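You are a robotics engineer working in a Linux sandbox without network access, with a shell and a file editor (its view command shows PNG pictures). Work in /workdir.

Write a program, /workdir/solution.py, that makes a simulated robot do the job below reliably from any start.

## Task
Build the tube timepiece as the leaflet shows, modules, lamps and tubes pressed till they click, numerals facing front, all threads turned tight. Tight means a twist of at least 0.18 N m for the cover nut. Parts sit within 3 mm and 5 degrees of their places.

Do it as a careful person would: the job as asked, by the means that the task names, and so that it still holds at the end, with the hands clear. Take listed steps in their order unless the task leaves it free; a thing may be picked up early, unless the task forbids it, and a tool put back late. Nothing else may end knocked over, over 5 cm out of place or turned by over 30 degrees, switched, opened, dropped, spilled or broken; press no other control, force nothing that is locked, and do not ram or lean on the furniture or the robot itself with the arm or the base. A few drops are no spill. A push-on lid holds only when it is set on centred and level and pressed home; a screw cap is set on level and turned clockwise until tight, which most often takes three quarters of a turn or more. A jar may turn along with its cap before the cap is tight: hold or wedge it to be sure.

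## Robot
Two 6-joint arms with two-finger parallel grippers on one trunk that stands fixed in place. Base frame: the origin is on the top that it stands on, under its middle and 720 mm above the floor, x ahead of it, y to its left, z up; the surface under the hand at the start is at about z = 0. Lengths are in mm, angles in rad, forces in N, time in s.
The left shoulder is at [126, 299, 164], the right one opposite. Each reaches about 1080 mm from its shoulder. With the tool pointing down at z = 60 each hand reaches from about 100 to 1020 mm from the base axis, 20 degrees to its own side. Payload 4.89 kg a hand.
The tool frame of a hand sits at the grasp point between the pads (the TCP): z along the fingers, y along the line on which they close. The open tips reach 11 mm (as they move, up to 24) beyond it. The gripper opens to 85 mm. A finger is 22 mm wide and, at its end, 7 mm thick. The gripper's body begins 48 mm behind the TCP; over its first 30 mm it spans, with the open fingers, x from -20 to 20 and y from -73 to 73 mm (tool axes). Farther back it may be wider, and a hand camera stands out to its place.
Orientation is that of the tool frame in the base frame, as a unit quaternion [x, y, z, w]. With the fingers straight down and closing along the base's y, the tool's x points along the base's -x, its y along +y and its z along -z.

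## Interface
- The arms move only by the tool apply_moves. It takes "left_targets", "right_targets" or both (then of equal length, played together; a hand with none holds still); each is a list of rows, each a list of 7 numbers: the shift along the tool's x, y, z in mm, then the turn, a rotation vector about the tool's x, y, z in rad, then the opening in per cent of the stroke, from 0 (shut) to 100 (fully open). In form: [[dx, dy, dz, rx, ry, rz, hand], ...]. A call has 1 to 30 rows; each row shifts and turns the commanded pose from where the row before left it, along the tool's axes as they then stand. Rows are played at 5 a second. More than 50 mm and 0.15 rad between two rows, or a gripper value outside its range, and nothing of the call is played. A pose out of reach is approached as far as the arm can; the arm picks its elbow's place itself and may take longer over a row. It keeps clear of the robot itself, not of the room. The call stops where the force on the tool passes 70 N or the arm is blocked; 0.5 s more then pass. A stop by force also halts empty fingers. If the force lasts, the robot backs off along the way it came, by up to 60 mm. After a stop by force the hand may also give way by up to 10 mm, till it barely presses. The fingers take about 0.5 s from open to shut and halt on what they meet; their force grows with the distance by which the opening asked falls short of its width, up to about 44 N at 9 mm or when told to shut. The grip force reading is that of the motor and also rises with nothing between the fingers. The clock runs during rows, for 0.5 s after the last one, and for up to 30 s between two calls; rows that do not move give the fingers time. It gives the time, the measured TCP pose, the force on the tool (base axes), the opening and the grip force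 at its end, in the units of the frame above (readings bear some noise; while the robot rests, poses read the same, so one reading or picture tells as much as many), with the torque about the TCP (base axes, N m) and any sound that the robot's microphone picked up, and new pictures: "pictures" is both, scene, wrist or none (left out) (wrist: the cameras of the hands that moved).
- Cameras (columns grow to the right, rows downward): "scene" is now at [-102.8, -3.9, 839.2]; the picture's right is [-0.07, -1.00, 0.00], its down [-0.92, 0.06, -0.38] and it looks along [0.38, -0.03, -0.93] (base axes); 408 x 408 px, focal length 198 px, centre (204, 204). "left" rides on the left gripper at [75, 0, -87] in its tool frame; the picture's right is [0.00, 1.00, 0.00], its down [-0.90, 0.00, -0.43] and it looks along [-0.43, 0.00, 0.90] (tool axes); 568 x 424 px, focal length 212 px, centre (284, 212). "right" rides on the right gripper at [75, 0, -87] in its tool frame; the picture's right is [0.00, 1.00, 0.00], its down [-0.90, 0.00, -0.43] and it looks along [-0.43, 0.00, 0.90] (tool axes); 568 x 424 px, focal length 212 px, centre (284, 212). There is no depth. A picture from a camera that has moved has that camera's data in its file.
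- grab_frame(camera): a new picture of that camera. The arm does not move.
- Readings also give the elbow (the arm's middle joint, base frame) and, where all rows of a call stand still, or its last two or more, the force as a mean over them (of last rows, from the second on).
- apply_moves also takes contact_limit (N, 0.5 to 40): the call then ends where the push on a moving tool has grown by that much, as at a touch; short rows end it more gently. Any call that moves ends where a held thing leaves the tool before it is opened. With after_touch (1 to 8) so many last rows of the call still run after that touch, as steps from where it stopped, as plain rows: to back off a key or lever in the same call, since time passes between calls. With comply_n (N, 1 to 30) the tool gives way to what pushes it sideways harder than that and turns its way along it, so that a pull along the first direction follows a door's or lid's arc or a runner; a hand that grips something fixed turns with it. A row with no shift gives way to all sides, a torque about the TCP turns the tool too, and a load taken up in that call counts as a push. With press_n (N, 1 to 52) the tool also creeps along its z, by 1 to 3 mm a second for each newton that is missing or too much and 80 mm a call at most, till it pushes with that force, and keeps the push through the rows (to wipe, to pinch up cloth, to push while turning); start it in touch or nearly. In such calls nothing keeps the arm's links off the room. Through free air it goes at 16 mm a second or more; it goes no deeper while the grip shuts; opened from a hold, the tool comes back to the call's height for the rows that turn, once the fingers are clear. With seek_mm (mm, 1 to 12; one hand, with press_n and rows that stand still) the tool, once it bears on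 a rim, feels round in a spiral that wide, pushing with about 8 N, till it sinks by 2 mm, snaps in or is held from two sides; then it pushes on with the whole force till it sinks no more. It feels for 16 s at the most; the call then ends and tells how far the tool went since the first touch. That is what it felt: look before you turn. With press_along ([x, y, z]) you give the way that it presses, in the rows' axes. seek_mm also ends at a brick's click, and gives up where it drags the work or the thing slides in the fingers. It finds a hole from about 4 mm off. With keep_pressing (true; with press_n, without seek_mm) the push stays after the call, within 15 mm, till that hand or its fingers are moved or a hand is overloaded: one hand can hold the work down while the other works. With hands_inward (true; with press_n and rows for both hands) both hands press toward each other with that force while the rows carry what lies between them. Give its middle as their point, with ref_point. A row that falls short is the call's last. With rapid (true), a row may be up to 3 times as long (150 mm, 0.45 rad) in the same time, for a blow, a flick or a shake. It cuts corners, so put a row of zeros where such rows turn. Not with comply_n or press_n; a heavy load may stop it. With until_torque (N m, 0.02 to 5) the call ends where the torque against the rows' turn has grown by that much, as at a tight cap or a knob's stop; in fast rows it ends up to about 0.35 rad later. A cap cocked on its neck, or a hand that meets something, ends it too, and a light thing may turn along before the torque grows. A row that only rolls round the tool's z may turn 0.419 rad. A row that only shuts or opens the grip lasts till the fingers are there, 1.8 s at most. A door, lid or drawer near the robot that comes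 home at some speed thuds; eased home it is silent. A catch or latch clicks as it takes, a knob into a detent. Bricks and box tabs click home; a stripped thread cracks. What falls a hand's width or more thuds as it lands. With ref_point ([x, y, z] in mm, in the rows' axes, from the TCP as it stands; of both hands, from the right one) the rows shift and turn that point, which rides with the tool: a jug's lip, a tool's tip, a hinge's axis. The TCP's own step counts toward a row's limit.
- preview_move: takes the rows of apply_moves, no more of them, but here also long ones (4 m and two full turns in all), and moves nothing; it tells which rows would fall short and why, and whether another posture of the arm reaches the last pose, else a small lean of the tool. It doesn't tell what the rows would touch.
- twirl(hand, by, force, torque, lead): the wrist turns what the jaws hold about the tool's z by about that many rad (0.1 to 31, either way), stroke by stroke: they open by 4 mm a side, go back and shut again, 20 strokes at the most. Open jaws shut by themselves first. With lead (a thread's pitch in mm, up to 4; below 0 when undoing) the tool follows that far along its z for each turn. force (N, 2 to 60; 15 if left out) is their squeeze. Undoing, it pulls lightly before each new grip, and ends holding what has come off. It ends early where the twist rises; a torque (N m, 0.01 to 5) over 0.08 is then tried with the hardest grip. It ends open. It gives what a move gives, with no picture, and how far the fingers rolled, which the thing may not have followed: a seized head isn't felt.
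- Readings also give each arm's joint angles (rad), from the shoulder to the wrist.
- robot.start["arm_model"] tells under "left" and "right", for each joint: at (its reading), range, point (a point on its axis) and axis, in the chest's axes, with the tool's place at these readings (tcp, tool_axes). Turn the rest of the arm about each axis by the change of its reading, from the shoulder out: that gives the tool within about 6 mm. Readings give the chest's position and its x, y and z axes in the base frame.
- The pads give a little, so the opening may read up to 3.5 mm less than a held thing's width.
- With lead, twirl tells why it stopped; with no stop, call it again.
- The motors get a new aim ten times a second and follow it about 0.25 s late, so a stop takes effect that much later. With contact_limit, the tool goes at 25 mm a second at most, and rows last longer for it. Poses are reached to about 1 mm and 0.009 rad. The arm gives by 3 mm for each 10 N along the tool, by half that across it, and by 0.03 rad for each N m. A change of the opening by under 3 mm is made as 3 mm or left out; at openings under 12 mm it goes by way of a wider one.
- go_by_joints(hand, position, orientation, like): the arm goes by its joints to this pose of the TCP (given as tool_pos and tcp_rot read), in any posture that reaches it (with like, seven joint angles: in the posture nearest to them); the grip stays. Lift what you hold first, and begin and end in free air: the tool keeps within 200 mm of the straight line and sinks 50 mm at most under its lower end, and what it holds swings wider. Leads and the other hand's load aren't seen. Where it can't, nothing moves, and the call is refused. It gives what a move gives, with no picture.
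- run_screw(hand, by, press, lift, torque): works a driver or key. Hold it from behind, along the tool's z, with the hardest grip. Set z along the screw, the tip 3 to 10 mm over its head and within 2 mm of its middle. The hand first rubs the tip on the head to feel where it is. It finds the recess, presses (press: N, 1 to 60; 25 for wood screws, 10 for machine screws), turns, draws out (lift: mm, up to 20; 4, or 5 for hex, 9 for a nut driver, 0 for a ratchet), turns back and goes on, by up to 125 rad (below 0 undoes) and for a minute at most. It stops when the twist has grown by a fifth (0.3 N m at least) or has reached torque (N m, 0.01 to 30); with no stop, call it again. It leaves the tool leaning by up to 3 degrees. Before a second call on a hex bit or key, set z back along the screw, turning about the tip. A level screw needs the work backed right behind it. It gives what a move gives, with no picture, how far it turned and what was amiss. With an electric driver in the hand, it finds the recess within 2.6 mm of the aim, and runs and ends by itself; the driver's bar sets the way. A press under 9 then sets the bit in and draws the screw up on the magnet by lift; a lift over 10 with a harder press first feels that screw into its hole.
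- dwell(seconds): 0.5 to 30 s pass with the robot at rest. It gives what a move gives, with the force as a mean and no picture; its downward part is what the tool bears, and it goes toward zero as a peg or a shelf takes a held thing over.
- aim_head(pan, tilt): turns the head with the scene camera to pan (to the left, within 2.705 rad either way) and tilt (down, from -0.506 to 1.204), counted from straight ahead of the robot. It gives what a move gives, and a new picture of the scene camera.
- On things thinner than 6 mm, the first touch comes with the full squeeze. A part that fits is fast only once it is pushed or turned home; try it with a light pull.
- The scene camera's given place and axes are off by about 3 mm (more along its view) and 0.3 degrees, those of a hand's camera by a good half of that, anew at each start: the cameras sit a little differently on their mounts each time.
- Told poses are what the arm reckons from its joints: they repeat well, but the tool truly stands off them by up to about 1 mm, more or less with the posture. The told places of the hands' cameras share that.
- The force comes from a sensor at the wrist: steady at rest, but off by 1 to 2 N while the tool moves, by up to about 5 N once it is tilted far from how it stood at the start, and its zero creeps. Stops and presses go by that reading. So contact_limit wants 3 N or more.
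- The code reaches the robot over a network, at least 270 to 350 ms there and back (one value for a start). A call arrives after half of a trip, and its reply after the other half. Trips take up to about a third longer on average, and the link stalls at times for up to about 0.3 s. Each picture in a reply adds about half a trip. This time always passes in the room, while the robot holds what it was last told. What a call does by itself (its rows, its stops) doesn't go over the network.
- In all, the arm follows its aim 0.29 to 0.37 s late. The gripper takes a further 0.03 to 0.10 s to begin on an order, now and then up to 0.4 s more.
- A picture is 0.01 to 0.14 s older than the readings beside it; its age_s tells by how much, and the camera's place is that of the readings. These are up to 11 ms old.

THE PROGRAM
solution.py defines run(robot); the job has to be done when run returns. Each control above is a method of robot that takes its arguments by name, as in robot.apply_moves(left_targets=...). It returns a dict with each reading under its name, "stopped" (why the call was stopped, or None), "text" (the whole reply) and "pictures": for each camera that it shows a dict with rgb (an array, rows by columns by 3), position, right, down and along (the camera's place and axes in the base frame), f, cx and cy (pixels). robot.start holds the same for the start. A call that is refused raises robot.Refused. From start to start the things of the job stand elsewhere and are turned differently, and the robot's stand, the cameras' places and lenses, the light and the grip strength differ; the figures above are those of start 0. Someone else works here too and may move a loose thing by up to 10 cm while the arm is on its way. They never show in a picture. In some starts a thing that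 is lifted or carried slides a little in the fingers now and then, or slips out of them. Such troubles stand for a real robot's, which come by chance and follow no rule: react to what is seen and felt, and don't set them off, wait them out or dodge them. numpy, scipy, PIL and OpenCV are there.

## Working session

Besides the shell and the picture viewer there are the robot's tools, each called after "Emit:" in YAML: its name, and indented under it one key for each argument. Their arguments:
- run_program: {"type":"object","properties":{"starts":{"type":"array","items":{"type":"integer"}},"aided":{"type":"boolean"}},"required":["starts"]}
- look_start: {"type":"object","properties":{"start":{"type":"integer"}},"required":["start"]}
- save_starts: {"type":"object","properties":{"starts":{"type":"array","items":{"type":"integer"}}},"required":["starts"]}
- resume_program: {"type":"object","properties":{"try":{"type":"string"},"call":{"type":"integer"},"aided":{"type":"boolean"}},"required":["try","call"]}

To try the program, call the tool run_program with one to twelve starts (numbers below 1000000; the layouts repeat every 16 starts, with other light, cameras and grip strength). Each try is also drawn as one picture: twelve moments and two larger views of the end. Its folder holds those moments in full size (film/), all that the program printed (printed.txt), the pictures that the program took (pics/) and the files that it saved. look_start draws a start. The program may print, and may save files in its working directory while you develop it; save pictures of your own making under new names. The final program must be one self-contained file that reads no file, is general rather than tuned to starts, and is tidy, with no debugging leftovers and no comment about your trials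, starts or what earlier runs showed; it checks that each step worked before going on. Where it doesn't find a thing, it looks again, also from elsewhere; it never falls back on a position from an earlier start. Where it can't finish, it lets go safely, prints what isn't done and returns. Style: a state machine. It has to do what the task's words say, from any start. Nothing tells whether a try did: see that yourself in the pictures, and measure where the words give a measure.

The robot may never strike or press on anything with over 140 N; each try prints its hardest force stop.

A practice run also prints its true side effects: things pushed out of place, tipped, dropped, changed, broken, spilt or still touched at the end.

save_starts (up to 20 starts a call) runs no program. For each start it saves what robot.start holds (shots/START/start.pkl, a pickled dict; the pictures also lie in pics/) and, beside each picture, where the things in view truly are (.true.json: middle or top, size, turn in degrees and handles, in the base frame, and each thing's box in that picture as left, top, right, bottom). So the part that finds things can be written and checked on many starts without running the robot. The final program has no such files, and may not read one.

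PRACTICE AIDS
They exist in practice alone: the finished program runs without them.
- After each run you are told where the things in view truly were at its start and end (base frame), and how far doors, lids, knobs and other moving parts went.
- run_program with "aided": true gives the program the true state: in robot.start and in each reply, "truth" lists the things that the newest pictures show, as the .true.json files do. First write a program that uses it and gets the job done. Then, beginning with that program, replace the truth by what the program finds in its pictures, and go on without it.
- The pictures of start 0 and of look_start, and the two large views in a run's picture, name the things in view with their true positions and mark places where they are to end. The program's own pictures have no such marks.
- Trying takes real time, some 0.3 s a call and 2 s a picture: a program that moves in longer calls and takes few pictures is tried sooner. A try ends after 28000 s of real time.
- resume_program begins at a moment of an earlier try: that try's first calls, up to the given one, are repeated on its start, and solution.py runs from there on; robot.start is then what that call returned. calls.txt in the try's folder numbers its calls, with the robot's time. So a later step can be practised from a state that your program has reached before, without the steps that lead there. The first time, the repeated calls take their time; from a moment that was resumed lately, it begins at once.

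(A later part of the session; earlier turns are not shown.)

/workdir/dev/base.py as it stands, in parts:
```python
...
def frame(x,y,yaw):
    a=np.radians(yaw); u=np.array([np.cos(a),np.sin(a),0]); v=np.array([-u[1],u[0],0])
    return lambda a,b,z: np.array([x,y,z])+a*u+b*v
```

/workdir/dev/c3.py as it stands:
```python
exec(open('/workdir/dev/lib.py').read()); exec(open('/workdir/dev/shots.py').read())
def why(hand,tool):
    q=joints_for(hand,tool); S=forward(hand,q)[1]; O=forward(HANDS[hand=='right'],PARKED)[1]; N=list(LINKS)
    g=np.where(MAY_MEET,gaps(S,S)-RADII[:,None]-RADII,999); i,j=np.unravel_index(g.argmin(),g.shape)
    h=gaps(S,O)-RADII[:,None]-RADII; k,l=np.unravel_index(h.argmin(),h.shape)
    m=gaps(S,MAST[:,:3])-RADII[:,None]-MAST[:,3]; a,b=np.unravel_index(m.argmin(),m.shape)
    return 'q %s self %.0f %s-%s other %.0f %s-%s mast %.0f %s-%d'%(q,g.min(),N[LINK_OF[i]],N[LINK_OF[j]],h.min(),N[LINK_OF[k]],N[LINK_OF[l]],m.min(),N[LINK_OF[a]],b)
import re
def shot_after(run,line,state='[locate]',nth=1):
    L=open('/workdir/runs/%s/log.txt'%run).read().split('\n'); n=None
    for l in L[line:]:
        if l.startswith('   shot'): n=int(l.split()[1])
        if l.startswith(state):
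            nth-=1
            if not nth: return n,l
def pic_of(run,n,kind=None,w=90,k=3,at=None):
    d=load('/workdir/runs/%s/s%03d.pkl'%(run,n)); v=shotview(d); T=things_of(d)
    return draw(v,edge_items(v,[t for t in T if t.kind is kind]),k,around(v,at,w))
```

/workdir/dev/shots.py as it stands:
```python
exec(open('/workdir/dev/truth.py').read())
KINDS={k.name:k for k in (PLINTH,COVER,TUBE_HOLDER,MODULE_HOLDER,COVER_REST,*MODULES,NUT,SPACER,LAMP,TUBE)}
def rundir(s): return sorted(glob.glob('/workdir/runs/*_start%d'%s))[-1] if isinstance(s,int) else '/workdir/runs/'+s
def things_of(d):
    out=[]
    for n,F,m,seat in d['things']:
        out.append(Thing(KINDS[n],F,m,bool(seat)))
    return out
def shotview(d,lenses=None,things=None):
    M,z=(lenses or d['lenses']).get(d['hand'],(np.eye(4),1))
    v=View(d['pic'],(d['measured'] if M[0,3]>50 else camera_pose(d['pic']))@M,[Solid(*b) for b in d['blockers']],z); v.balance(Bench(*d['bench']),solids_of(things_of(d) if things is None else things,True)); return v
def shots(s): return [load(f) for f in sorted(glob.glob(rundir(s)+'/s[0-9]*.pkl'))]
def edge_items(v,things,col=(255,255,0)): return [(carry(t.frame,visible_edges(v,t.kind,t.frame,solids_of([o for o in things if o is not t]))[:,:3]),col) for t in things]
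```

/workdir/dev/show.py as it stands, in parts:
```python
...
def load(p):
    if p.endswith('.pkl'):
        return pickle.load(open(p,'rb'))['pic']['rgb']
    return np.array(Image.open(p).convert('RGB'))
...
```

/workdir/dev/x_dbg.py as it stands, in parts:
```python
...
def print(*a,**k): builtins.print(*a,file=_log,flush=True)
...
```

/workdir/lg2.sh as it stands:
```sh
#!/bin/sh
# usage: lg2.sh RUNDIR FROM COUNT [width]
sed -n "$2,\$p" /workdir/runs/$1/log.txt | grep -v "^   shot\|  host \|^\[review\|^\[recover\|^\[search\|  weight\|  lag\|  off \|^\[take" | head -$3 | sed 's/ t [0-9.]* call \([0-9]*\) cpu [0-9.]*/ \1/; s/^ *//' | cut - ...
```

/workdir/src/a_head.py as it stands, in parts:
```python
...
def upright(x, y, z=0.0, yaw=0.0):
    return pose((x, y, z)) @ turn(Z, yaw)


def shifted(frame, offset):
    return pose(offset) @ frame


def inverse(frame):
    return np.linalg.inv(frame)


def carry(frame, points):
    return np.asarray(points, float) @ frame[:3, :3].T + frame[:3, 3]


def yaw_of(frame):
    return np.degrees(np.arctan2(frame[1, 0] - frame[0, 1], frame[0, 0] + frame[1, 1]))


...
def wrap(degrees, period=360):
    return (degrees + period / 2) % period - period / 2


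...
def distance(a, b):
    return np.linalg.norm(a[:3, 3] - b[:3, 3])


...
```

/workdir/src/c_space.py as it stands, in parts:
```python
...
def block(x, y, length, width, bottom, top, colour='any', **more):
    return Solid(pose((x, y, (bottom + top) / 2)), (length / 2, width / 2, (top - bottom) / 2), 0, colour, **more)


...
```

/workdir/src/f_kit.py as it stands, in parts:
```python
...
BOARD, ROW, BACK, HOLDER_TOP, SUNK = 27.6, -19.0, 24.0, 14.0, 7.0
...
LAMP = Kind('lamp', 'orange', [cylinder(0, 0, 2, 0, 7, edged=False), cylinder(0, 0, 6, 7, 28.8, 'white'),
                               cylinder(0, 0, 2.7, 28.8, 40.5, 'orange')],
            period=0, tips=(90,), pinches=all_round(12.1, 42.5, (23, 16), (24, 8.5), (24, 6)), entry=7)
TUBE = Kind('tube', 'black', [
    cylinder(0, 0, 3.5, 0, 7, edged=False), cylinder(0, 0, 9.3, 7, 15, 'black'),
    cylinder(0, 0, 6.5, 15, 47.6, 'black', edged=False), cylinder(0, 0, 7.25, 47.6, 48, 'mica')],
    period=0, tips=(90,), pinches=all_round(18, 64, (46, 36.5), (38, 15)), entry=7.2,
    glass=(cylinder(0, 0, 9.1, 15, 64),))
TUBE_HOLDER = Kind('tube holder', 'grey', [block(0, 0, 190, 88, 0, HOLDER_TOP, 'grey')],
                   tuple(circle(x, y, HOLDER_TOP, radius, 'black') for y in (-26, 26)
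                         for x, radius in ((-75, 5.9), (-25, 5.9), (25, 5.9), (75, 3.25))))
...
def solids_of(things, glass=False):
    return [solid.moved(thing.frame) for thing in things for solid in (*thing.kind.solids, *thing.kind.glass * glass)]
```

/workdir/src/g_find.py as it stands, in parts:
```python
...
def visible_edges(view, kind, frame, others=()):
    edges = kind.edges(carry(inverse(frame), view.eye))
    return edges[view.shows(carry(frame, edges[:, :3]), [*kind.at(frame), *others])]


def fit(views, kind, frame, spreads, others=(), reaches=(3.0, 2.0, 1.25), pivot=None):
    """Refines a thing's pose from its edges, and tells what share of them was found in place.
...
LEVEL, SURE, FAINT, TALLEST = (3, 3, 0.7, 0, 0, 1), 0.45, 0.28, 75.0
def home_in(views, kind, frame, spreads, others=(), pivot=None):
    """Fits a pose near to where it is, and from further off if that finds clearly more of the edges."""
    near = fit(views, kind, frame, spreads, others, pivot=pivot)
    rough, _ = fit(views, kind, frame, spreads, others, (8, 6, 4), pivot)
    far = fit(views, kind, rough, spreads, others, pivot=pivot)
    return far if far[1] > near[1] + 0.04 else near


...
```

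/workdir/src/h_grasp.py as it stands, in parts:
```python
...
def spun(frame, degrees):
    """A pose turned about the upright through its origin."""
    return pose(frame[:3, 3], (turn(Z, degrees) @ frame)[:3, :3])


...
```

View /workdir/view/a.png

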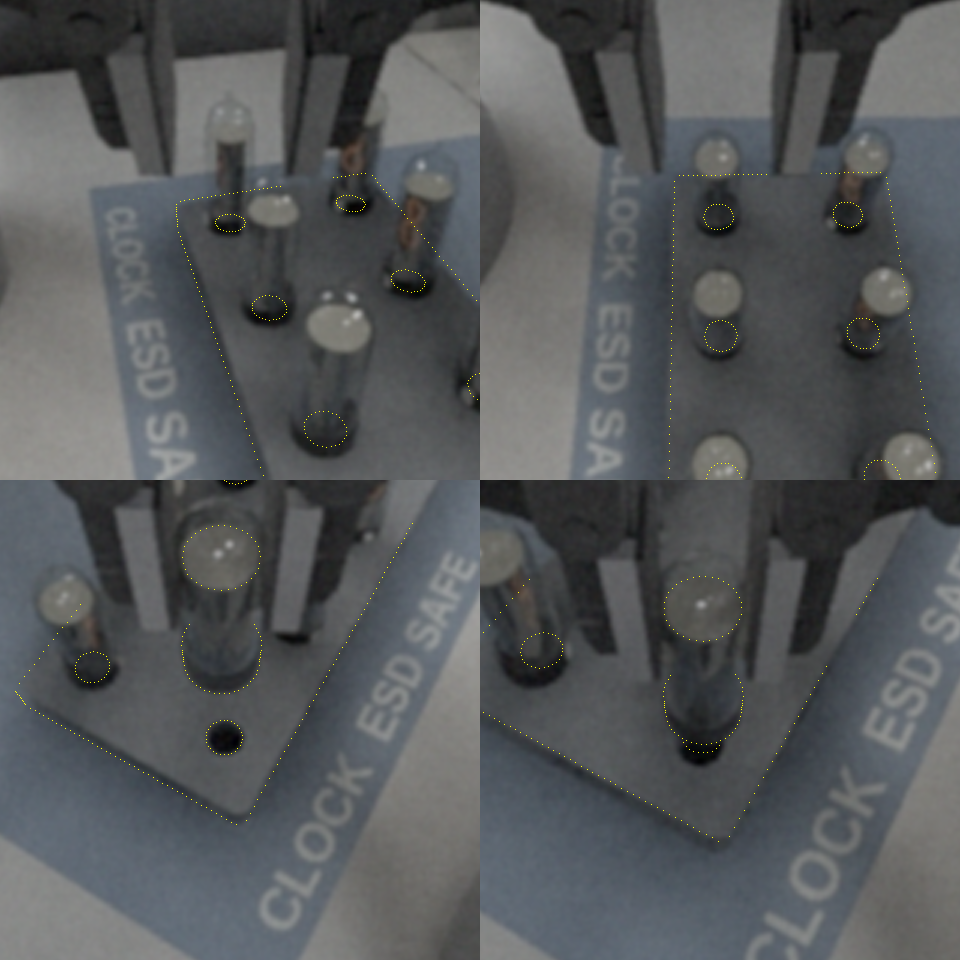

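```bash
cd /workdir; n=$(grep -n "^\[lay_aside" runs/052_start102/log.txt | head -1 | cut -d: -f1); ./lg2.sh 052_start102 $n 900 120 | grep -v "^miss\|^hover\|^load\|^TRUE\|^tube \[\|^!\|^press\|^ends\|^mark 0.0" | tail -26; cat > dev/t9.py <<'E'
exec(open('/workdir/dev/c3.py').read())
for f in sorted(glob.glob('/workdir/runs/0[45]*_start*/s[0-9]*.pkl')):
    d=load(f)
    if d['load'] is None or not d['truth']: continue
    T=things_of(d); H=[t for t in T if t.kind is TUBE_HOLDER]; th=T[d['load']]
    tr=[t for t in d['truth'] if t['name']=='tube holder']
    if not H or not tr or th.kind not in (TUBE,LAMP) or distance(th.frame*1,H[0].frame)>130 or th.frame[2,3]<45: continue
    if '102' in f and int(f[-7:-4])>100: continue
    v=shotview(d); S=solids_of([t for t in T if t is not H[0]],glass=True); F=upright(*tr[0]['centre'][:2],0,tr[0]['yaw'])
    if abs(wrap(yaw_of(F)-yaw_of(H[0].frame)))>90: F=spun(F,180)
    a,sa=fit([v],TUBE_HOLDER,F,LEVEL,S); b,sb=home_in([v],TUBE_HOLDER,F,LEVEL,S)
    loc=carry(inverse(F),th.frame[:3,3])*(1,1,0)
    print(f[14:-4],'near %.2f'%sa,(carry(a,loc)-carry(F,loc)).round(1),'home %.2f'%sb,(carry(b,loc)-carry(F,loc)).round(1))
E
python3 dev/t9.py | head -40
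```

```text
[read_tube] 944 tube [274.89 354.92   7.  ] y-78 t0 m0.00
[plan] 944 right seat 11 cost 2 lean 0/0 open 31
peck 0 touch 0.7 height 0.7 [0.3 0.4 0.5] [] [ 0.23 -0.11]
[check] 976 
[locate] 976 tube [275.88 309.     7.  ] y-90 t0 m0.00
mark 0.98 at -74
[read_tube] 980 tube [275.86 305.22   7.  ] y-75 t0 m0.00
[plan] 980 right seat 13 cost 5 lean 0/0 open 31
peck 0 touch 6.7 height 1.5 [-0.2  0.5  5. ] [] [-0.23 -0.06]
[check] 1013 
again 0.00
[locate] 1049 tube [102.7  311.87   9.3 ] y-173 t90 m0.48
again 0.00
[locate] 1073 tube [195.69 171.51   9.3 ] y82 t90 m0.51
again 0.14
[locate] 1085 tube [ 247.78 -176.56    9.3 ] y-25 t90 m0.53
[plan] 1085 right seat 14 cost 5 lean 90/0 open 31
[plan_detour] 1085 left seat None cost 99 lean 20/70 open 31
peck 0 touch 2.4 height 2.4 [-0.9 -0.5  0.7] [] [0.29 0.32]
[locate] 1112 tube [223.18 304.19   7.1 ] y-165 t0 m0.53
mark 0.57 at -116
[read_tube] 1127 tube [223.22 304.93   7.  ] y-117 t0 m0.53
[plan] 1127 right seat 14 cost 7 lean 0/0 open 31
peck 0 touch 1.1 height 1.1 [0.5 0.9 1.1] [] [ 0.06 -0.32]
[check] 1156 
[stand_up] 1159 
046_start34/s101 near 0.92 [ 0.3  0.  -0.6] home 0.92 [ 0.3  0.  -0.6]
046_start34/s106 near 0.92 [ 0.3  0.  -0.5] home 0.92 [ 0.3  0.  -0.5]
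046_start34/s110 near 0.74 [ 0.1  0.  -1. ] home 0.74 [ 0.1  0.  -1. ]
046_start34/s114 near 0.93 [ 0.1  0.1 -0.6] home 0.93 [ 0.1  0.1 -0.6]
046_start34/s118 near 0.83 [ 0.3  0.3 -0.6] home 0.83 [ 0.3  0.3 -0.6]
046_start34/s122 near 0.64 [-1.9 -2.1 -2.9] home 0.64 [-1.9 -2.1 -2.9]
046_start34/s128 near 0.91 [ 0.5  0.4 -0.1] home 0.91 [ 0.5  0.4 -0.1]
046_start34/s135 near 0.90 [ 0.4  0.3 -0.3] home 0.90 [ 0.4  0.3 -0.3]
046_start34/s139 near 0.93 [ 0.2  0.3 -0.8] home 0.93 [ 0.2  0.3 -0.8]
046_start34/s143 near 0.75 [-0.   0.3 -0.9] home 0.75 [-0.   0.3 -0.9]
046_start34/s147 near 0.92 [-0.8  0.3 -0.6] home 0.92 [-0.8  0.3 -0.6]
046_start38/s084 near 0.58 [ 0.2 -0.8 -1.1] home 0.58 [ 0.2 -0.8 -1.1]
046_start38/s098 near 0.71 [-0.5 -1.  -0.8] home 0.71 [-0.5 -1.  -0.8]
051_start100/s078 near 0.82 [-0.2 -1.1 -0.8] home 0.82 [-0.2 -1.1 -0.8]
051_start107/s067 near 0.71 [ 0.3  0.6 -0.4] home 0.71 [ 0.3  0.6 -0.4]
051_start107/s075 near 0.68 [ 0.4  0.6 -0.5] home 0.68 [ 0.4  0.6 -0.5]
052_start100/s078 near 0.71 [ 1.5  0.6 -1.5] home 0.71 [ 1.5  0.6 -1.5]
052_start100/s086 near 0.73 [ 1.1  0.5 -1.3] home 0.73 [ 1.1  0.5 -1.3]
052_start102/s080 near 0.66 [ 1.  -2.1 -0.1] home 0.71 [ 1.3 -2.5 -1.6]
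052_start102/s092 near 0.60 [ 0.7 -1.9 -0. ] home 0.70 [ 1.  -2.4 -1.3]
052_start106/s108 near 0.84 [ 0.2  0.4 -0.5] home 0.84 [ 0.2  0.4 -0.5]
052_start106/s112 near 0.84 [ 0.1  0.9 -0.5] home 0.84 [ 0.1  0.9 -0.5]
052_start106/s118 near 0.87 [ 0.1  0.7 -0.3] home 0.87 [ 0.1  0.7 -0.3]
052_start106/s123 near 0.89 [ 0.1 -0.3 -0.5] home 0.89 [ 0.1 -0.3 -0.5]
052_start106/s127 near 0.87 [ 0.5 -0.6 -0.6] home 0.87 [ 0.5 -0.6 -0.6]
052_start106/s131 near 0.86 [ 0.4 -0.5 -0.7] home 0.86 [ 0.4 -0.5 -0.7]
052_start106/s136 near 0.89 [ 0.3 -0.5 -0.6] home 0.89 [ 0.3 -0.5 -0.6]
052_start106/s140 near 0.87 [ 0.2 -0.3 -0.2] home 0.87 [ 0.2 -0.3 -0.2]
052_start106/s144 near 0.89 [ 0.3 -0.7 -0.7] home 0.89 [ 0.3 -0.7 -0.7]
052_start106/s148 near 0.86 [ 0.2 -0.5 -0.4] home 0.86 [ 0.2 -0.5 -0.4]
052_start106/s152 near 0.88 [-0.1 -0.4 -0.4] home 0.88 [-0.1 -0.4 -0.4]
052_start114/s100 near 0.92 [ 0.7  0.1 -0.6] home 0.92 [ 0.7  0.1 -0.6]
```

```bash
cd /workdir; sed -n 15,60p src/c_space.py | grep -n "class Solid" -A12 | head -30; cat > dev/t9.py <<'E'
exec(open('/workdir/dev/c3.py').read())
HOLES=replace(TUBE_HOLDER,solids=[block(0,0,190,88,0,HOLDER_TOP,'grey',edged=False)])
rng=np.random.default_rng(0); R={0:[],1:[]}
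for f in sorted(glob.glob('/workdir/runs/0[45]*_start*/s[0-9]*.pkl')):
    d=load(f)
    if d['load'] is None or not d['truth']: continue
    T=things_of(d); H=[t for t in T if t.kind is TUBE_HOLDER]; th=T[d['load']]
    tr=[t for t in d['truth'] if t['name']=='tube holder']
    if not H or not tr or th.kind not in (TUBE,LAMP) or distance(th.frame*1,H[0].frame)>130: continue
    if '102' in f and int(f[-7:-4])>100: continue
    v=shotview(d); S=solids_of([t for t in T if t is not H[0]],glass=True); F=upright(*tr[0]['centre'][:2],0,tr[0]['yaw'])
    if abs(wrap(yaw_of(F)-yaw_of(H[0].frame)))>90: F=spun(F,180)
    loc=carry(inverse(F),th.frame[:3,3])*(1,1,0); G=shifted(F,rng.normal(size=3)*(1.5,1.5,0))
    a,sa=home_in([v],HOLES,G,LEVEL,S); b,sb=home_in([v],TUBE_HOLDER,G,LEVEL,S)
    ea,eb=(carry(a,loc)-carry(F,loc)),(carry(b,loc)-carry(F,loc)); far=int(th.frame[2,3]>45)
    R[far].append((sa,np.hypot(*ea[:2]),sb,np.hypot(*eb[:2])))
    if max(R[far][-1][1]*(sa>.45),R[far][-1][3])>1.6 or sa<.45 and far: print(f[14:-4],far,len(visible_edges(v,HOLES,F,S)),'holes %.2f'%sa,ea.round(1),'all %.2f'%sb,eb.round(1))
for k in R: A=np.array(R[k]); ok=A[:,0]>.45; print(k,len(A),ok.sum(),np.percentile(A[ok,1],[50,90,100]),np.percentile(A[:,3],[50,90,100]))
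E
python3 dev/t9.py | head -40
```

```text
11:class Solid:
12-    """A box or, with a radius, a cylinder. Bores are round holes through it: place along x and radius."""
13-    frame: np.ndarray
14-    half: tuple
15-    radius: float = 0.0
16-    colour: str = 'any'
17-    bores: tuple = ()
18-    edged: bool = True
19-
20-    def moved(self, frame):
21-        return replace(self, frame=frame @ self.frame)
22-
23-    def points(self):
045_start18/s087 0 38 holes 0.97 [ 0.4 -0.5 -0.1] all 0.56 [-2.5  0.1  0.6]
045_start18/s088 0 30 holes 0.70 [-0.2 -0.2  0. ] all 0.58 [-3.5 -4.3  2.8]
045_start18/s089 0 30 holes 0.70 [ 1.2 -0.8 -1.3] all 0.71 [-3.  -0.4 -0.4]
045_start18/s090 0 30 holes 0.63 [-0.6 -0.   0. ] all 0.69 [-3.1 -0.6 -0.3]
045_start18/s091 0 30 holes 0.77 [-0.3 -1.1 -2.1] all 0.68 [-3.  -0.4  0.1]
045_start18/s092 0 30 holes 0.70 [-0.6 -0.1  0. ] all 0.67 [-3.4 -0.3  0.1]
045_start18/s093 0 30 holes 0.72 [ 2.3 -0.4 -0.3] all 0.66 [-3.1 -0.6 -0.2]
045_start18/s094 0 30 holes 0.67 [ 0.1 -0.1  0. ] all 0.60 [-3.8 -3.9  3.3]
045_start18/s095 0 30 holes 0.67 [ 0.4 -0.3  0. ] all 0.68 [-2.9 -0.3  0.6]
045_start18/s096 0 30 holes 0.67 [-0.4 -0.1  0. ] all 0.66 [-3.  -0.2 -0.2]
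045_start18/s097 0 30 holes 0.60 [-0.6 -0.   0. ] all 0.66 [-3.1 -0.3 -0. ]
045_start18/s098 0 30 holes 0.70 [ 0.2 -0.2  0. ] all 0.60 [-3.6 -4.1  3.7]
045_start18/s099 0 30 holes 0.73 [-0.6  0.   0.1] all 0.64 [-3.2 -0.3 -0.1]
045_start18/s100 0 30 holes 0.70 [ 0.3  0.1 -0. ] all 0.58 [-3.4 -3.8  3.3]
045_start18/s101 0 30 holes 0.67 [ 0.7 -0.6 -1.3] all 0.65 [-3.5 -0.   0.3]
045_start18/s103 0 30 holes 0.76 [ 0.2 -0.5 -1.8] all 0.68 [-3.2  0.  -0.2]
045_start18/s104 0 30 holes 0.63 [ 2.4 -0.1 -1.3] all 0.66 [-3.2  0.2 -0.1]
045_start18/s105 0 30 holes 0.73 [-0.6  0.5  0.1] all 0.68 [-3.1  0.1 -0.2]
045_start18/s106 0 30 holes 0.63 [-0.9 -0.5 -1.4] all 0.69 [-3.1  0.1 -0.4]
045_start18/s107 0 30 holes 0.70 [-0.   0.5  0. ] all 0.58 [-3.3 -4.   1.7]
045_start18/s108 0 30 holes 0.63 [-0.5  0.3 -0. ] all 0.60 [-3.6 -4.3  1.2]
045_start18/s109 0 30 holes 0.70 [-0.1  0.3  0.1] all 0.66 [-3.  -0.  -0.3]
045_start18/s110 0 30 holes 0.68 [ 2.8  0.2 -0.2] all 0.67 [-3.  -0.  -0.5]
045_start18/s111 0 30 holes 0.76 [ 1.  -0.8 -2.4] all 0.65 [-3.1  0.2  0. ]
045_start18/s112 0 30 holes 0.63 [ 0.1 -0.5  0. ] all 0.57 [-3.8 -4.5  3.3]
045_start18/s113 0 30 holes 0.63 [-0.8 -0.1  0.1] all 0.69 [-3.2 -0.5 -0.1]
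045_start18/s114 0 30 holes 0.60 [ 2.8 -0.6 -1. ] all 0.70 [-2.8 -0.5 -0.2]
045_start18/s115 0 30 holes 0.67 [-0.1 -0.6  0. ] all 0.68 [-2.9 -0.6 -0.1]
045_start18/s116 0 30 holes 0.73 [-1.  -0.8 -1.4] all 0.67 [-3.2 -0.4 -0.1]
045_start18/s117 0 30 holes 0.71 [-0.6 -0.4 -0.2] all 0.56 [-4. -4.  4.]
045_start18/s118 0 30 holes 0.73 [ 0.3 -1.1 -1.7] all 0.69 [-3.1 -0.6  0.1]
045_start18/s119 0 30 holes 0.73 [-0.4 -0.1  0. ] all 0.70 [-2.9 -0.3 -0.1]
045_start18/s120 0 30 holes 0.77 [-0.  -0.2  0.1] all 0.59 [-3.6 -3.8  3.3]
045_start18/s121 0 30 holes 0.80 [-1.3 -1.  -1.3] all 0.65 [-3.  -0.3 -0.1]
045_start18/s122 0 30 holes 0.80 [-0.2 -0.4  0. ] all 0.56 [-3.7 -4.   3.6]
045_start18/s123 0 30 holes 0.80 [-0.5 -0.3 -0. ] all 0.67 [-3.1 -0.5 -0.1]
045_start18/s124 0 38 holes 1.00 [ 0.9 -0.6 -0.4] all 0.58 [-3.1 -0.3  0.1]
045_start18/s125 0 30 holes 1.00 [ 0.1 -0.  -0. ] all 0.61 [-2.9 -3.8 -0.5]
045_start18/s126 0 30 holes 1.00 [ 0.1 -0.3 -0.1] all 0.62 [ 2.3 -0.5 -0.4]
045_start18/s127 0 32 holes 0.97 [ 0.9 -0.3 -0.2] all 0.63 [ 2.3 -0.5 -0.8]
```

```bash
cd /workdir && wc -l src/*.py && ls && cat mk.sh && ls -d tries/* 2>/dev/null | tail -5
```

```text
    77 src/a_head.py
    85 src/b_arm.py
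   215 src/c_space.py
   155 src/d_body.py
   275 src/e_see.py
   176 src/f_kit.py
   239 src/g_find.py
   175 src/h_grasp.py
   126 src/i_chart.py
   162 src/j_cell.py
   653 src/k_build.py
  2338 total
bak
dev
lg.sh
lg2.sh
mk.sh
pics
runs
shots
sm.sh
solution.py
src
start0
view
#!/bin/sh
# usage: mk.sh [experiment.py]  -> solution.py from the library parts and an experiment; alone, without the #D lines
cd /workdir
if [ $# = 0 ]; then cat src/[a-z]_*.py | grep -v '#D$' > solution.py; else cat src/[a-z]_*.py "$@" > solution.py; fi
python3 -c "import ast;ast.parse(open('solution.py').read())"
```

```bash
cd /workdir && cat src/k_build.py | sed -n 1,420p
```

```text
# ---------------------------------------------------------------- the state machine

PECKS = [np.zeros(3), np.zeros(3), *[reach * carry(turn(Z, angle), X) for reach, step in ((0.9, 60), (1.8, 45))
                        for angle in range(0, 360, step)]]
SNAPPING = (*MODULES, LAMP, TUBE)
TIGHT, PATIENCE = 0.28, 330


def aim_for(held, place, level=False):
    """The pose on the arm's grid that brings a held part to a place. A slight lean makes up for the grid."""
    tool = place @ inverse(held)
    if level:
        turned = turn(Z, yaw_of(tool @ DOWN)) @ DOWN
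        return on_grid(shifted(turned, place[:3, 3] - carry(turned, held[:3, 3])))
    point, lever = np.round(tool[:3, 3]), place[:3, 3] - tool[:3, 3]
    lean = np.cross(lever, (tool[:3, 3] - point) * (1, 1, 0)) / (lever @ lever)
    return pose(point, Rotation.from_rotvec(lean).as_matrix() @ tool[:3, :3])


class Builder:
    """Each state is a method that does one step and returns the next state.

    The part in work is the thing. It goes to a seat on the plinth or, where no hold brings it there, to a
    spare place in its holder or on the mat to be taken anew. It is engaged once it is in its socket.
    Each step, and each setback all the more, wears the patience down; each part that is seated restores it.
    """

    def __init__(self, robot):
        self.cell = Cell(robot)
        self.open = list(range(len(SEATS)))
        self.thing = self.grasp = self.host = self.taken = self.hint = None
        self.patience, self.pecks, self.setbacks, self.engaged, self.failed = PATIENCE, 0, 0, False, []

    @property
    def arm(self):
        return self.cell.arm

    @property
    def chart(self):
        return self.cell.chart

    @property
    def kind(self):
        return SEATS[self.open[0]][0]

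    @property
    def seat(self):
        """The number of the seat to which the part is going, or None if it goes to a spare place."""
        if self.host is not self.chart.plinth:
            return None
        return min(self.open, key=lambda seat: distance(SEATS[seat][1], self.grasp.seat))

    @property
    def place(self):
        """Where the part in hand is to go."""
        return self.host.frame @ self.grasp.seat if self.host else self.grasp.seat

    @property
    def height(self):
        """How far the part in hand is above its place."""
        return (self.arm.measured @ self.chart.held - self.place)[2, 3]

    def run(self):
        state = self.prepare
        while state and self.patience > 0:
            self.patience -= 1
            state = self.attempt(state, self.recover)
        for state in (self.carry_away, self.put_down, self.stand_up):
            self.attempt(state)
        if self.open:
            print('Not done:', ', '.join(SEATS[seat][0].name for seat in self.open))

    def attempt(self, state, otherwise=None):
        try:
            return state()
        except (Trouble, self.cell.robot.Refused) as trouble:
            print(f'{state.__name__}: {trouble}')
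            self.patience -= 20
            return otherwise

    # Finding the kit

    def prepare(self):
        """Stands both arms up, and finds the bench and the plinth with the scene camera."""
        cell = self.cell
        bench = find_mat([cell.overview(0.0)]) or find_mat([cell.overview(pan) for pan in (-0.6, 0.6)])
        if bench is None:
            raise Trouble('the mat does not show')
        cell.chart = Chart(bench)
        for hand in HANDS:
            cell.park(hand)
        view = cell.overview(0.0)
        cell.chart.bench = bench = find_mat([view]) or bench
        view.balance(bench, [])
        cell.chart.things.append(find_slab([Search(view, bench, [])], PLINTH, bench))
        return self.survey

    def survey(self):
        """Calibrates both hand cameras on the plinth and charts the bench."""
        bench, shots = self.chart.bench, []
        for hand in ('left', 'right'):
            shots += self.cell.calibrate(hand)
            for y in bench.left - 110 - 260 * np.arange(4):
                if (y > 0) == (hand == 'left'):
                    shots.append(self.cell.look_at((bench.far - 170, y, 0), WIDE, 10, hands=[hand]))
        views = [self.cell.view(shot) for shot in shots if shot]
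        self.chart.revise(views)
        self.chart.things += self.chart.find_module_holder(views)
        self.chart.floor = 0
        return self.choose

    def choose(self):
        """Picks the next part in the leaflet's order."""
        if not self.open:
            return None
        loose = self.chart.loose(self.kind)
        if not loose:
            return self.search
        self.thing = min(loose, key=lambda thing: (thing.bottom < 20, thing.middle[0]))
        return self.locate

    def search(self):
        """Looks for a missing part: round where it was last seen, then all over the bench."""
        chart, bench, known, eyes = self.chart, self.chart.bench, self.chart.loose(self.kind), []
        hint = chart.plinth.middle if self.hint is None else self.hint
        spots = lattice((130, bench.far - 110), bench.left - 50 - 180 * np.arange(6), [0])
        for spot in [hint * (1, 1, 0)] * 2 + sorted(spots, key=lambda spot: np.linalg.norm(spot - hint)):
            shot = self.cell.look_at(spot, 240, 20, eyes)
            if shot:
                eyes.append(shot.picture['position'])
                view = self.cell.view(shot)
                chart.revise([view])
                if self.kind is TUBE and len(chart.all_of(TUBE)) < KIT[TUBE]:
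                    chart.things += chart.find([view], TUBE, spot)[:1]
                if any(thing not in known for thing in chart.loose(self.kind)):
                    return self.choose
        self.patience -= 70
        raise Trouble(f'no {self.kind.name} is to be seen')

    def locate(self):
        """Measures from two sides how the chosen part lies."""
        chart, thing, views = self.chart, self.thing, []
        self.hint = thing.middle
        if thing.kind is TUBE and lean_of(thing.frame) < 5:
            return self.read_tube if thing.bottom < 20 else self.plan
        for _ in range(2):
            shot = self.cell.look_at(thing.middle, NEAR, 28, [view.eye for view in views])
            views += [self.cell.view(shot)] if shot else []
        if not views:
            raise Trouble(f'no view of the {thing.kind.name}')
        chart.things.remove(thing)
        found = chart.find(views, thing.kind, thing.middle, 40)
        again = chart.judge(views, thing, free=lean_of(thing.frame) > 5)
        print('      again %.2f'%again.merit)  #D
        if not found and again.merit > 0.65:
            found = [again]
        if found:
            self.thing = min(found, key=lambda other: np.linalg.norm(other.middle - thing.middle))
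            if thing.kind in MODULES:
                free = chart.judge(views, self.thing, free=True)
                print('      level %.2f free %.2f lean %.0f'%(self.thing.merit,free.merit,lean_of(free.frame)))  #D
                if free.merit > self.thing.merit + 0.05 or lean_of(self.thing.frame) > 5:
                    self.thing = free
            chart.note(self.thing)
        elif again.merit > FAINT:
            self.failed.append(thing.frame)
            if self.stubborn:
                chart.note(thing)
                return self.plan_rough
        chart.revise(views)
        return self.plan if self.thing in chart.things else self.choose

    def read_tube(self):
        """Measures where the chosen tube stands and which way its numeral faces."""
        chart, tube = self.chart, self.thing
        tube.frame = upright(*tube.frame[:2, 3], SUNK, yaw_of(tube.frame))
        for side in yaw_of(tube.frame) - 90 + np.array([0, 50, -50, 110, -110, 180]):
            shot = self.cell.look_at(carry(tube.frame, 11 * Z), NEAR, 42, side=side)
            if shot:
                view = self.cell.view(shot)
                chart.revise([view])
                if tube not in chart.things:
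                    return self.choose
                tube.frame = chart.judge([view], tube).frame
                frame = read_mark(view, tube.frame, solids_of(chart.apart_from(tube), glass=True))
                if frame is not None:
                    tube.frame = frame
                    return self.plan
        return self.plan_turn

    # Taking a part

    def open_seats(self):
        """The plinth, and the poses in which the chosen part may sit on it, each with a cost."""
        kind, plinth = self.thing.kind, self.chart.plinth
        step = 360 if kind is TUBE else kind.period or 15
        return plinth, [(0, frame) for seat in self.open if SEATS[seat][0] is kind
                        for frame in turned(plinth.frame @ SEATS[seat][1], step)]

    def spare_places(self):
        """Where else the chosen part can stand, and on what: in its holder if it has pins, else on the mat.

        It may be let go from a little higher. One that lies on its back may be turned only part of the way.
        """
        thing, kind, holders = self.thing, self.thing.kind, self.chart.all_of(TUBE_HOLDER)
        if holders and kind in (LAMP, TUBE):
            return holders[0], [(12 * drop, frame) for drop in (0, 2.5) for slot in self.chart.free_slots(kind, thing)
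                                for frame in turned(shifted(slot, drop * Z), 15)]
        spot = self.free_spot()
        tips = [0, *[sign * tip for tip in (35, 65, 113) if tip < lean_of(thing.frame) - 55 for sign in (1, -1)]]
        return None, [(2 * abs(tip) + 6 * drop, shifted(frame @ kind.lying(tip), drop * Z))
                      for tip in tips for drop in (0, 4, 7.5) for frame in turned(pose(spot), 30)]

    def better_lies(self):
        """Poses on a free spot in which the chosen part lies as it does now, best such that it can be stood up."""
        thing, (_, places) = self.thing, self.spare_places()
        lie = shifted(thing.frame, 2 * Z - np.append(thing.middle[:2], thing.bottom))
        frames = [spot @ lie for spot in turned(pose(self.free_spot()), 45)]
        grasps = [best_grasp(self.planners(), Thing(thing.kind, frame), places, None, self.arm.hand) for frame in frames]
        return None, [(grasp.cost if grasp else 300, frame) for grasp, frame in zip(grasps, frames)]

    @property
    def stubborn(self):
        """Whether two tries at the chosen part have failed where it lies, outside of its holder."""
        thing = self.thing
        in_holder = thing.kind in SLOTS and lean_of(thing.frame) < 5 and abs(thing.frame[2, 3] - SUNK) < 1.5
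        return not in_holder and sum(np.linalg.norm(miss[:2, 3] - thing.middle[:2]) < 40 for miss in self.failed) > 1

    def planners(self):
        return {hand: self.cell.planner(hand, self.thing) for hand in HANDS}

    def choose_grasp(self, host, seats, ways=holds):
        """Takes on the best way to bring the chosen part to one of the seats. Returns whether there is one."""
        grasp = best_grasp(self.planners(), self.thing, seats, self.plinth_if(host), self.arm.hand, self.failed, ways)
        if grasp:
            self.grasp = grasp
            self.head_for(host, grasp.seat)
        return bool(grasp)

    def plinth_if(self, host):
        return host.frame if host is self.chart.plinth else None

    def head_for(self, host, seat):
        self.host, self.grasp.seat = host, inverse(host.frame) @ seat if host else seat

    def plan(self):
        """Chooses the hand, the hold and the seat."""
        thing, (plinth, seats) = self.thing, self.open_seats()
        nearest = min(seats, key=lambda seat: distance(seat[1], thing.frame) + angle_between(seat[1], thing.frame) / 99)
        self.engaged = bool(lean_of(thing.frame) < 5
                            and np.all(np.abs(nearest[1] - thing.frame)[:3, 3] < (2, 2, thing.kind.entry)))
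        if self.stubborn and not self.engaged:
            return self.plan_rough
        if self.choose_grasp(plinth, [nearest] if self.engaged else seats):
            return self.fetch
        self.engaged = False
        return self.plan_detour

    def plan_detour(self):
        """Chooses how to set a part down elsewhere, when no hold brings it to its seat."""
        (plinth, seats), (host, places) = self.open_seats(), self.spare_places()
        onward = list(leading_on(self.planners(), self.thing.kind, places, seats, plinth.frame))
        if self.choose_grasp(host, onward) or self.choose_grasp(host, places) or self.choose_grasp(*self.better_lies()):
            return self.fetch
        return self.plan_rough

    def plan_rough(self):
        """Chooses how to catch a part that lies awkwardly, and move it to a free spot where it can settle."""
        if not self.choose_grasp(*self.better_lies(), rough_holds):
            raise Trouble(f'no way to take the {self.thing.kind.name}')
        return self.fetch

    def plan_turn(self):
        """Chooses how to turn a tube round in its holder, so that its hidden mark comes to light."""
        holder, places = self.spare_places()
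        if not self.choose_grasp(holder, [place for place in places if angle_between(place[1], self.thing.frame) > 115]):
            raise Trouble('no way to turn the tube round')
        return self.fetch

    def plan_anew(self):
        """Chooses another place for the part in hand. After two setbacks with this hold, it is a spare place."""
        planner, pinch = self.cell.planner(self.arm.hand), self.grasp.pinch
        for host, seats in [self.open_seats(), self.spare_places()][self.seat is None or self.setbacks > 1:]:
            _, seat = best_seat(planner, self.thing.kind, pinch, self.chart.held, seats, self.plinth_if(host))
            if seat is not None:
                self.head_for(host, seat)
                self.pecks = 0
                return self.bring
        raise Trouble(f'no place for the {self.thing.kind.name}')

    def free_spot(self):
        """A free spot on the bench near the chosen part that both hands can reach."""
        thing, bench = self.thing, self.chart.bench
        spots = lattice(np.arange(160, bench.far - 70, 15), np.arange(bench.left - MAT_LENGTH, bench.left, 15), [0])
        room = Clutter(solids_of(self.chart.apart_from(thing))).distances(spots + 10 * Z)
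        from_arms = np.hypot(spots[:, 0] - SHOULDER[0], np.abs(spots[:, 1]) + SHOULDER[1])
        ease = np.minimum(room, thing.kind.radius + 50) + np.minimum(from_arms, 300)
        ease -= np.maximum(np.abs(spots[:, 1]) - 280, 0)
        return spots[np.argmin(np.linalg.norm(spots - thing.middle, axis=1) - 20 * ease)]

    def fetch(self):
        """Goes over the part, makes sure that the robot accepts the whole way, and looks once more."""
        cell, thing, grasp = self.cell, self.thing, self.grasp
        tool, final = thing.frame @ inverse(grasp.held), self.place @ inverse(grasp.held)
        turns = [] if self.seat is None else working_turns(cell.planner(grasp.hand, thing), thing.kind, final,
                                                           grasp.pinch.release)
        cell.arms[grasp.hand].opening = grasp.opening
        try:
            cell.go(grasp.hand, *[backed(tool, length, grasp.slanted) for length in (HOVER, HOVER / 2, 0)])
            cell.way(self.arm, [shifted(final, HOVER * Z), final, *[spun(final, angle) for angle in turns]],
                     carry(grasp.held, thing.kind.points), thing)
        except Blocked:
            self.patience -= 4
            return self.plan_rough if grasp.pinch.rough else self.plan_detour if self.seat is None else self.plan
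        self.failed.append(tool)
        if not grasp.pinch.rough:
            seen = self.chart.judge([cell.view(cell.shoot())], thing)
            print('      hover',seen.merit,(seen.frame-thing.frame)[:3,3],angle_between(seen.frame,thing.frame))  #D
            if seen.merit < 0.4:
                self.chart.things.remove(thing)
                raise Trouble(f'the {thing.kind.name} is not as it was')
            thing.frame = seen.frame
        return self.take

    def take(self):
        """Closes the fingers on the part and lifts it, unless it sits in its socket already."""
        arm, thing, grasp = self.arm, self.thing, self.grasp
        tool = thing.frame @ inverse(grasp.held)
        arm.line(on_grid(backed(tool, 24, grasp.slanted)))
        arm.settle(arm.aim)
        unloaded = arm.force[2]
        if arm.feel(on_grid(tool), 6, 4):
            if not grasp.pinch.rough:
                raise Trouble(f'the fingers met something on their way to the {thing.kind.name}')
            arm.play([shifted(arm.measured, 3 * Z)])
        arm.grip(0)
        if grasp.pinch.rough:
            grasp.pinch.width = max(arm.gap, 5)
        if abs(arm.gap - grasp.pinch.width) > 2.5:
            raise Trouble(f'the fingers did not close on the {thing.kind.name}')
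        self.chart.load, self.pecks, self.setbacks, arm.heard = thing, 0, 0, []
        self.chart.held = self.taken = pose(carry(inverse(arm.measured), tool[:3, 3]) * (1, 0, 1)) @ grasp.held
        if self.engaged:
            return self.screw if thing.kind is NUT else self.press_home
        start = arm.aim
        loose, clear = (backed(start, rise, True) if grasp.slanted else shifted(start, rise * Z) for rise in (9, HOVER))
        stuck = arm.feel(loose, 12, 3)
        print('      weight %.1f'%(unloaded-arm.force[2]))  #D
        if stuck or unloaded - arm.force[2] > 3.5:
            arm.feel(start, 12)
            self.let_go()
            raise Trouble(f'the {thing.kind.name} does not come free')
        arm.line(clear)
        self.failed.pop()
        return self.bring

    # Setting it in

    def look_past_load(self, from_afar=False):
        """Measures the part in hand, and the plinth or holder that is to take it, in one picture."""
        chart, thing, view = self.chart, self.thing, self.cell.view(self.cell.shoot())
        tool = self.arm.measured
        pivot = pose(carry(tool @ self.taken, self.grasp.pinch.point), tool[:3, :3])
        thing.frame, share = find_held(view, thing.kind, tool @ self.taken, pivot, from_afar)
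        overlap = Search(view, chart.bench, []).overlap(thing.kind, thing.frame)
        print('      load %.2f %.2f'%(share,overlap),(inverse(tool)@thing.frame-self.taken)[:3,3],np.degrees(Rotation.from_matrix((inverse(tool)@thing.frame@inverse(self.taken))[:3,:3]).as_rotvec()).round(1),'gap',self.arm.gap)  #D
        if max(share, overlap) < 0.25:
            raise Trouble(f'the {thing.kind.name} does not show in the fingers')
        chart.held = inverse(tool) @ thing.frame
        self.taken = chart.held if from_afar else self.taken
        chart.measure(self.host, view)

    def over(self, height, offset=0.0):
        """The hand's pose that holds the part so high over its place."""
        level = self.thing.kind is NUT and self.seat is not None
        return aim_for(self.chart.held, shifted(self.place, height * Z + offset), level)

    def bring(self):
        """Carries the part over its place."""
        try:
            self.cell.go(self.arm.hand, self.over(HOVER), self.over(0))
        except Blocked:
            self.patience -= 4
            return self.plan_anew
        if not self.host:
            return self.set_down
        self.look_past_load(from_afar=True)
        if self.host.touched:
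            return self.review
        return self.align if distance(self.over(HOVER), self.arm.aim) < 6 else self.bring

    def set_down(self):
        """Lowers the part till it stands on the spare spot."""
        if not self.arm.feel(self.over(8), 5, 4):
            self.arm.feel(shifted(self.arm.aim, -16 * Z))
        return self.release

    def align(self):
        """Holds the part just over its socket, and corrects the hand until one picture shows the two in line.

        After a miss it aims a little to the side. A nut is first aimed beside its stud, to learn the stud's height.
        """
        arm, kind = self.arm, self.thing.kind
        offsets = [4 * arm.aim[:3, 1]] * (kind is NUT) + PECKS
        if self.pecks >= len(offsets):
            raise Trouble(f'the {kind.name} does not go in')
        offset, ends = offsets[self.pecks], np.outer((1, -1), X) * (kind.radius - 10) * (kind.period > 0)
        for attempt in range(4):
            tool = self.over(kind.entry + 5, offset)
            if attempt and np.allclose(tool, arm.aim, atol=0.004):
                break
            if arm.feel(tool, 6, 8):
                raise Trouble(f'the {kind.name} met something above its seat')
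            arm.settle(tool)
            self.look_past_load()
            miss = np.abs(carry(arm.measured @ self.chart.held, ends) - carry(self.place, ends) - offset)[:, :2].max()
            print('      miss %.2f'%miss,self.chart.plinth.frame[:3,3],'%.2f'%yaw_of(self.chart.plinth.frame))  #D
            if miss > 6 or self.host.touched:
```

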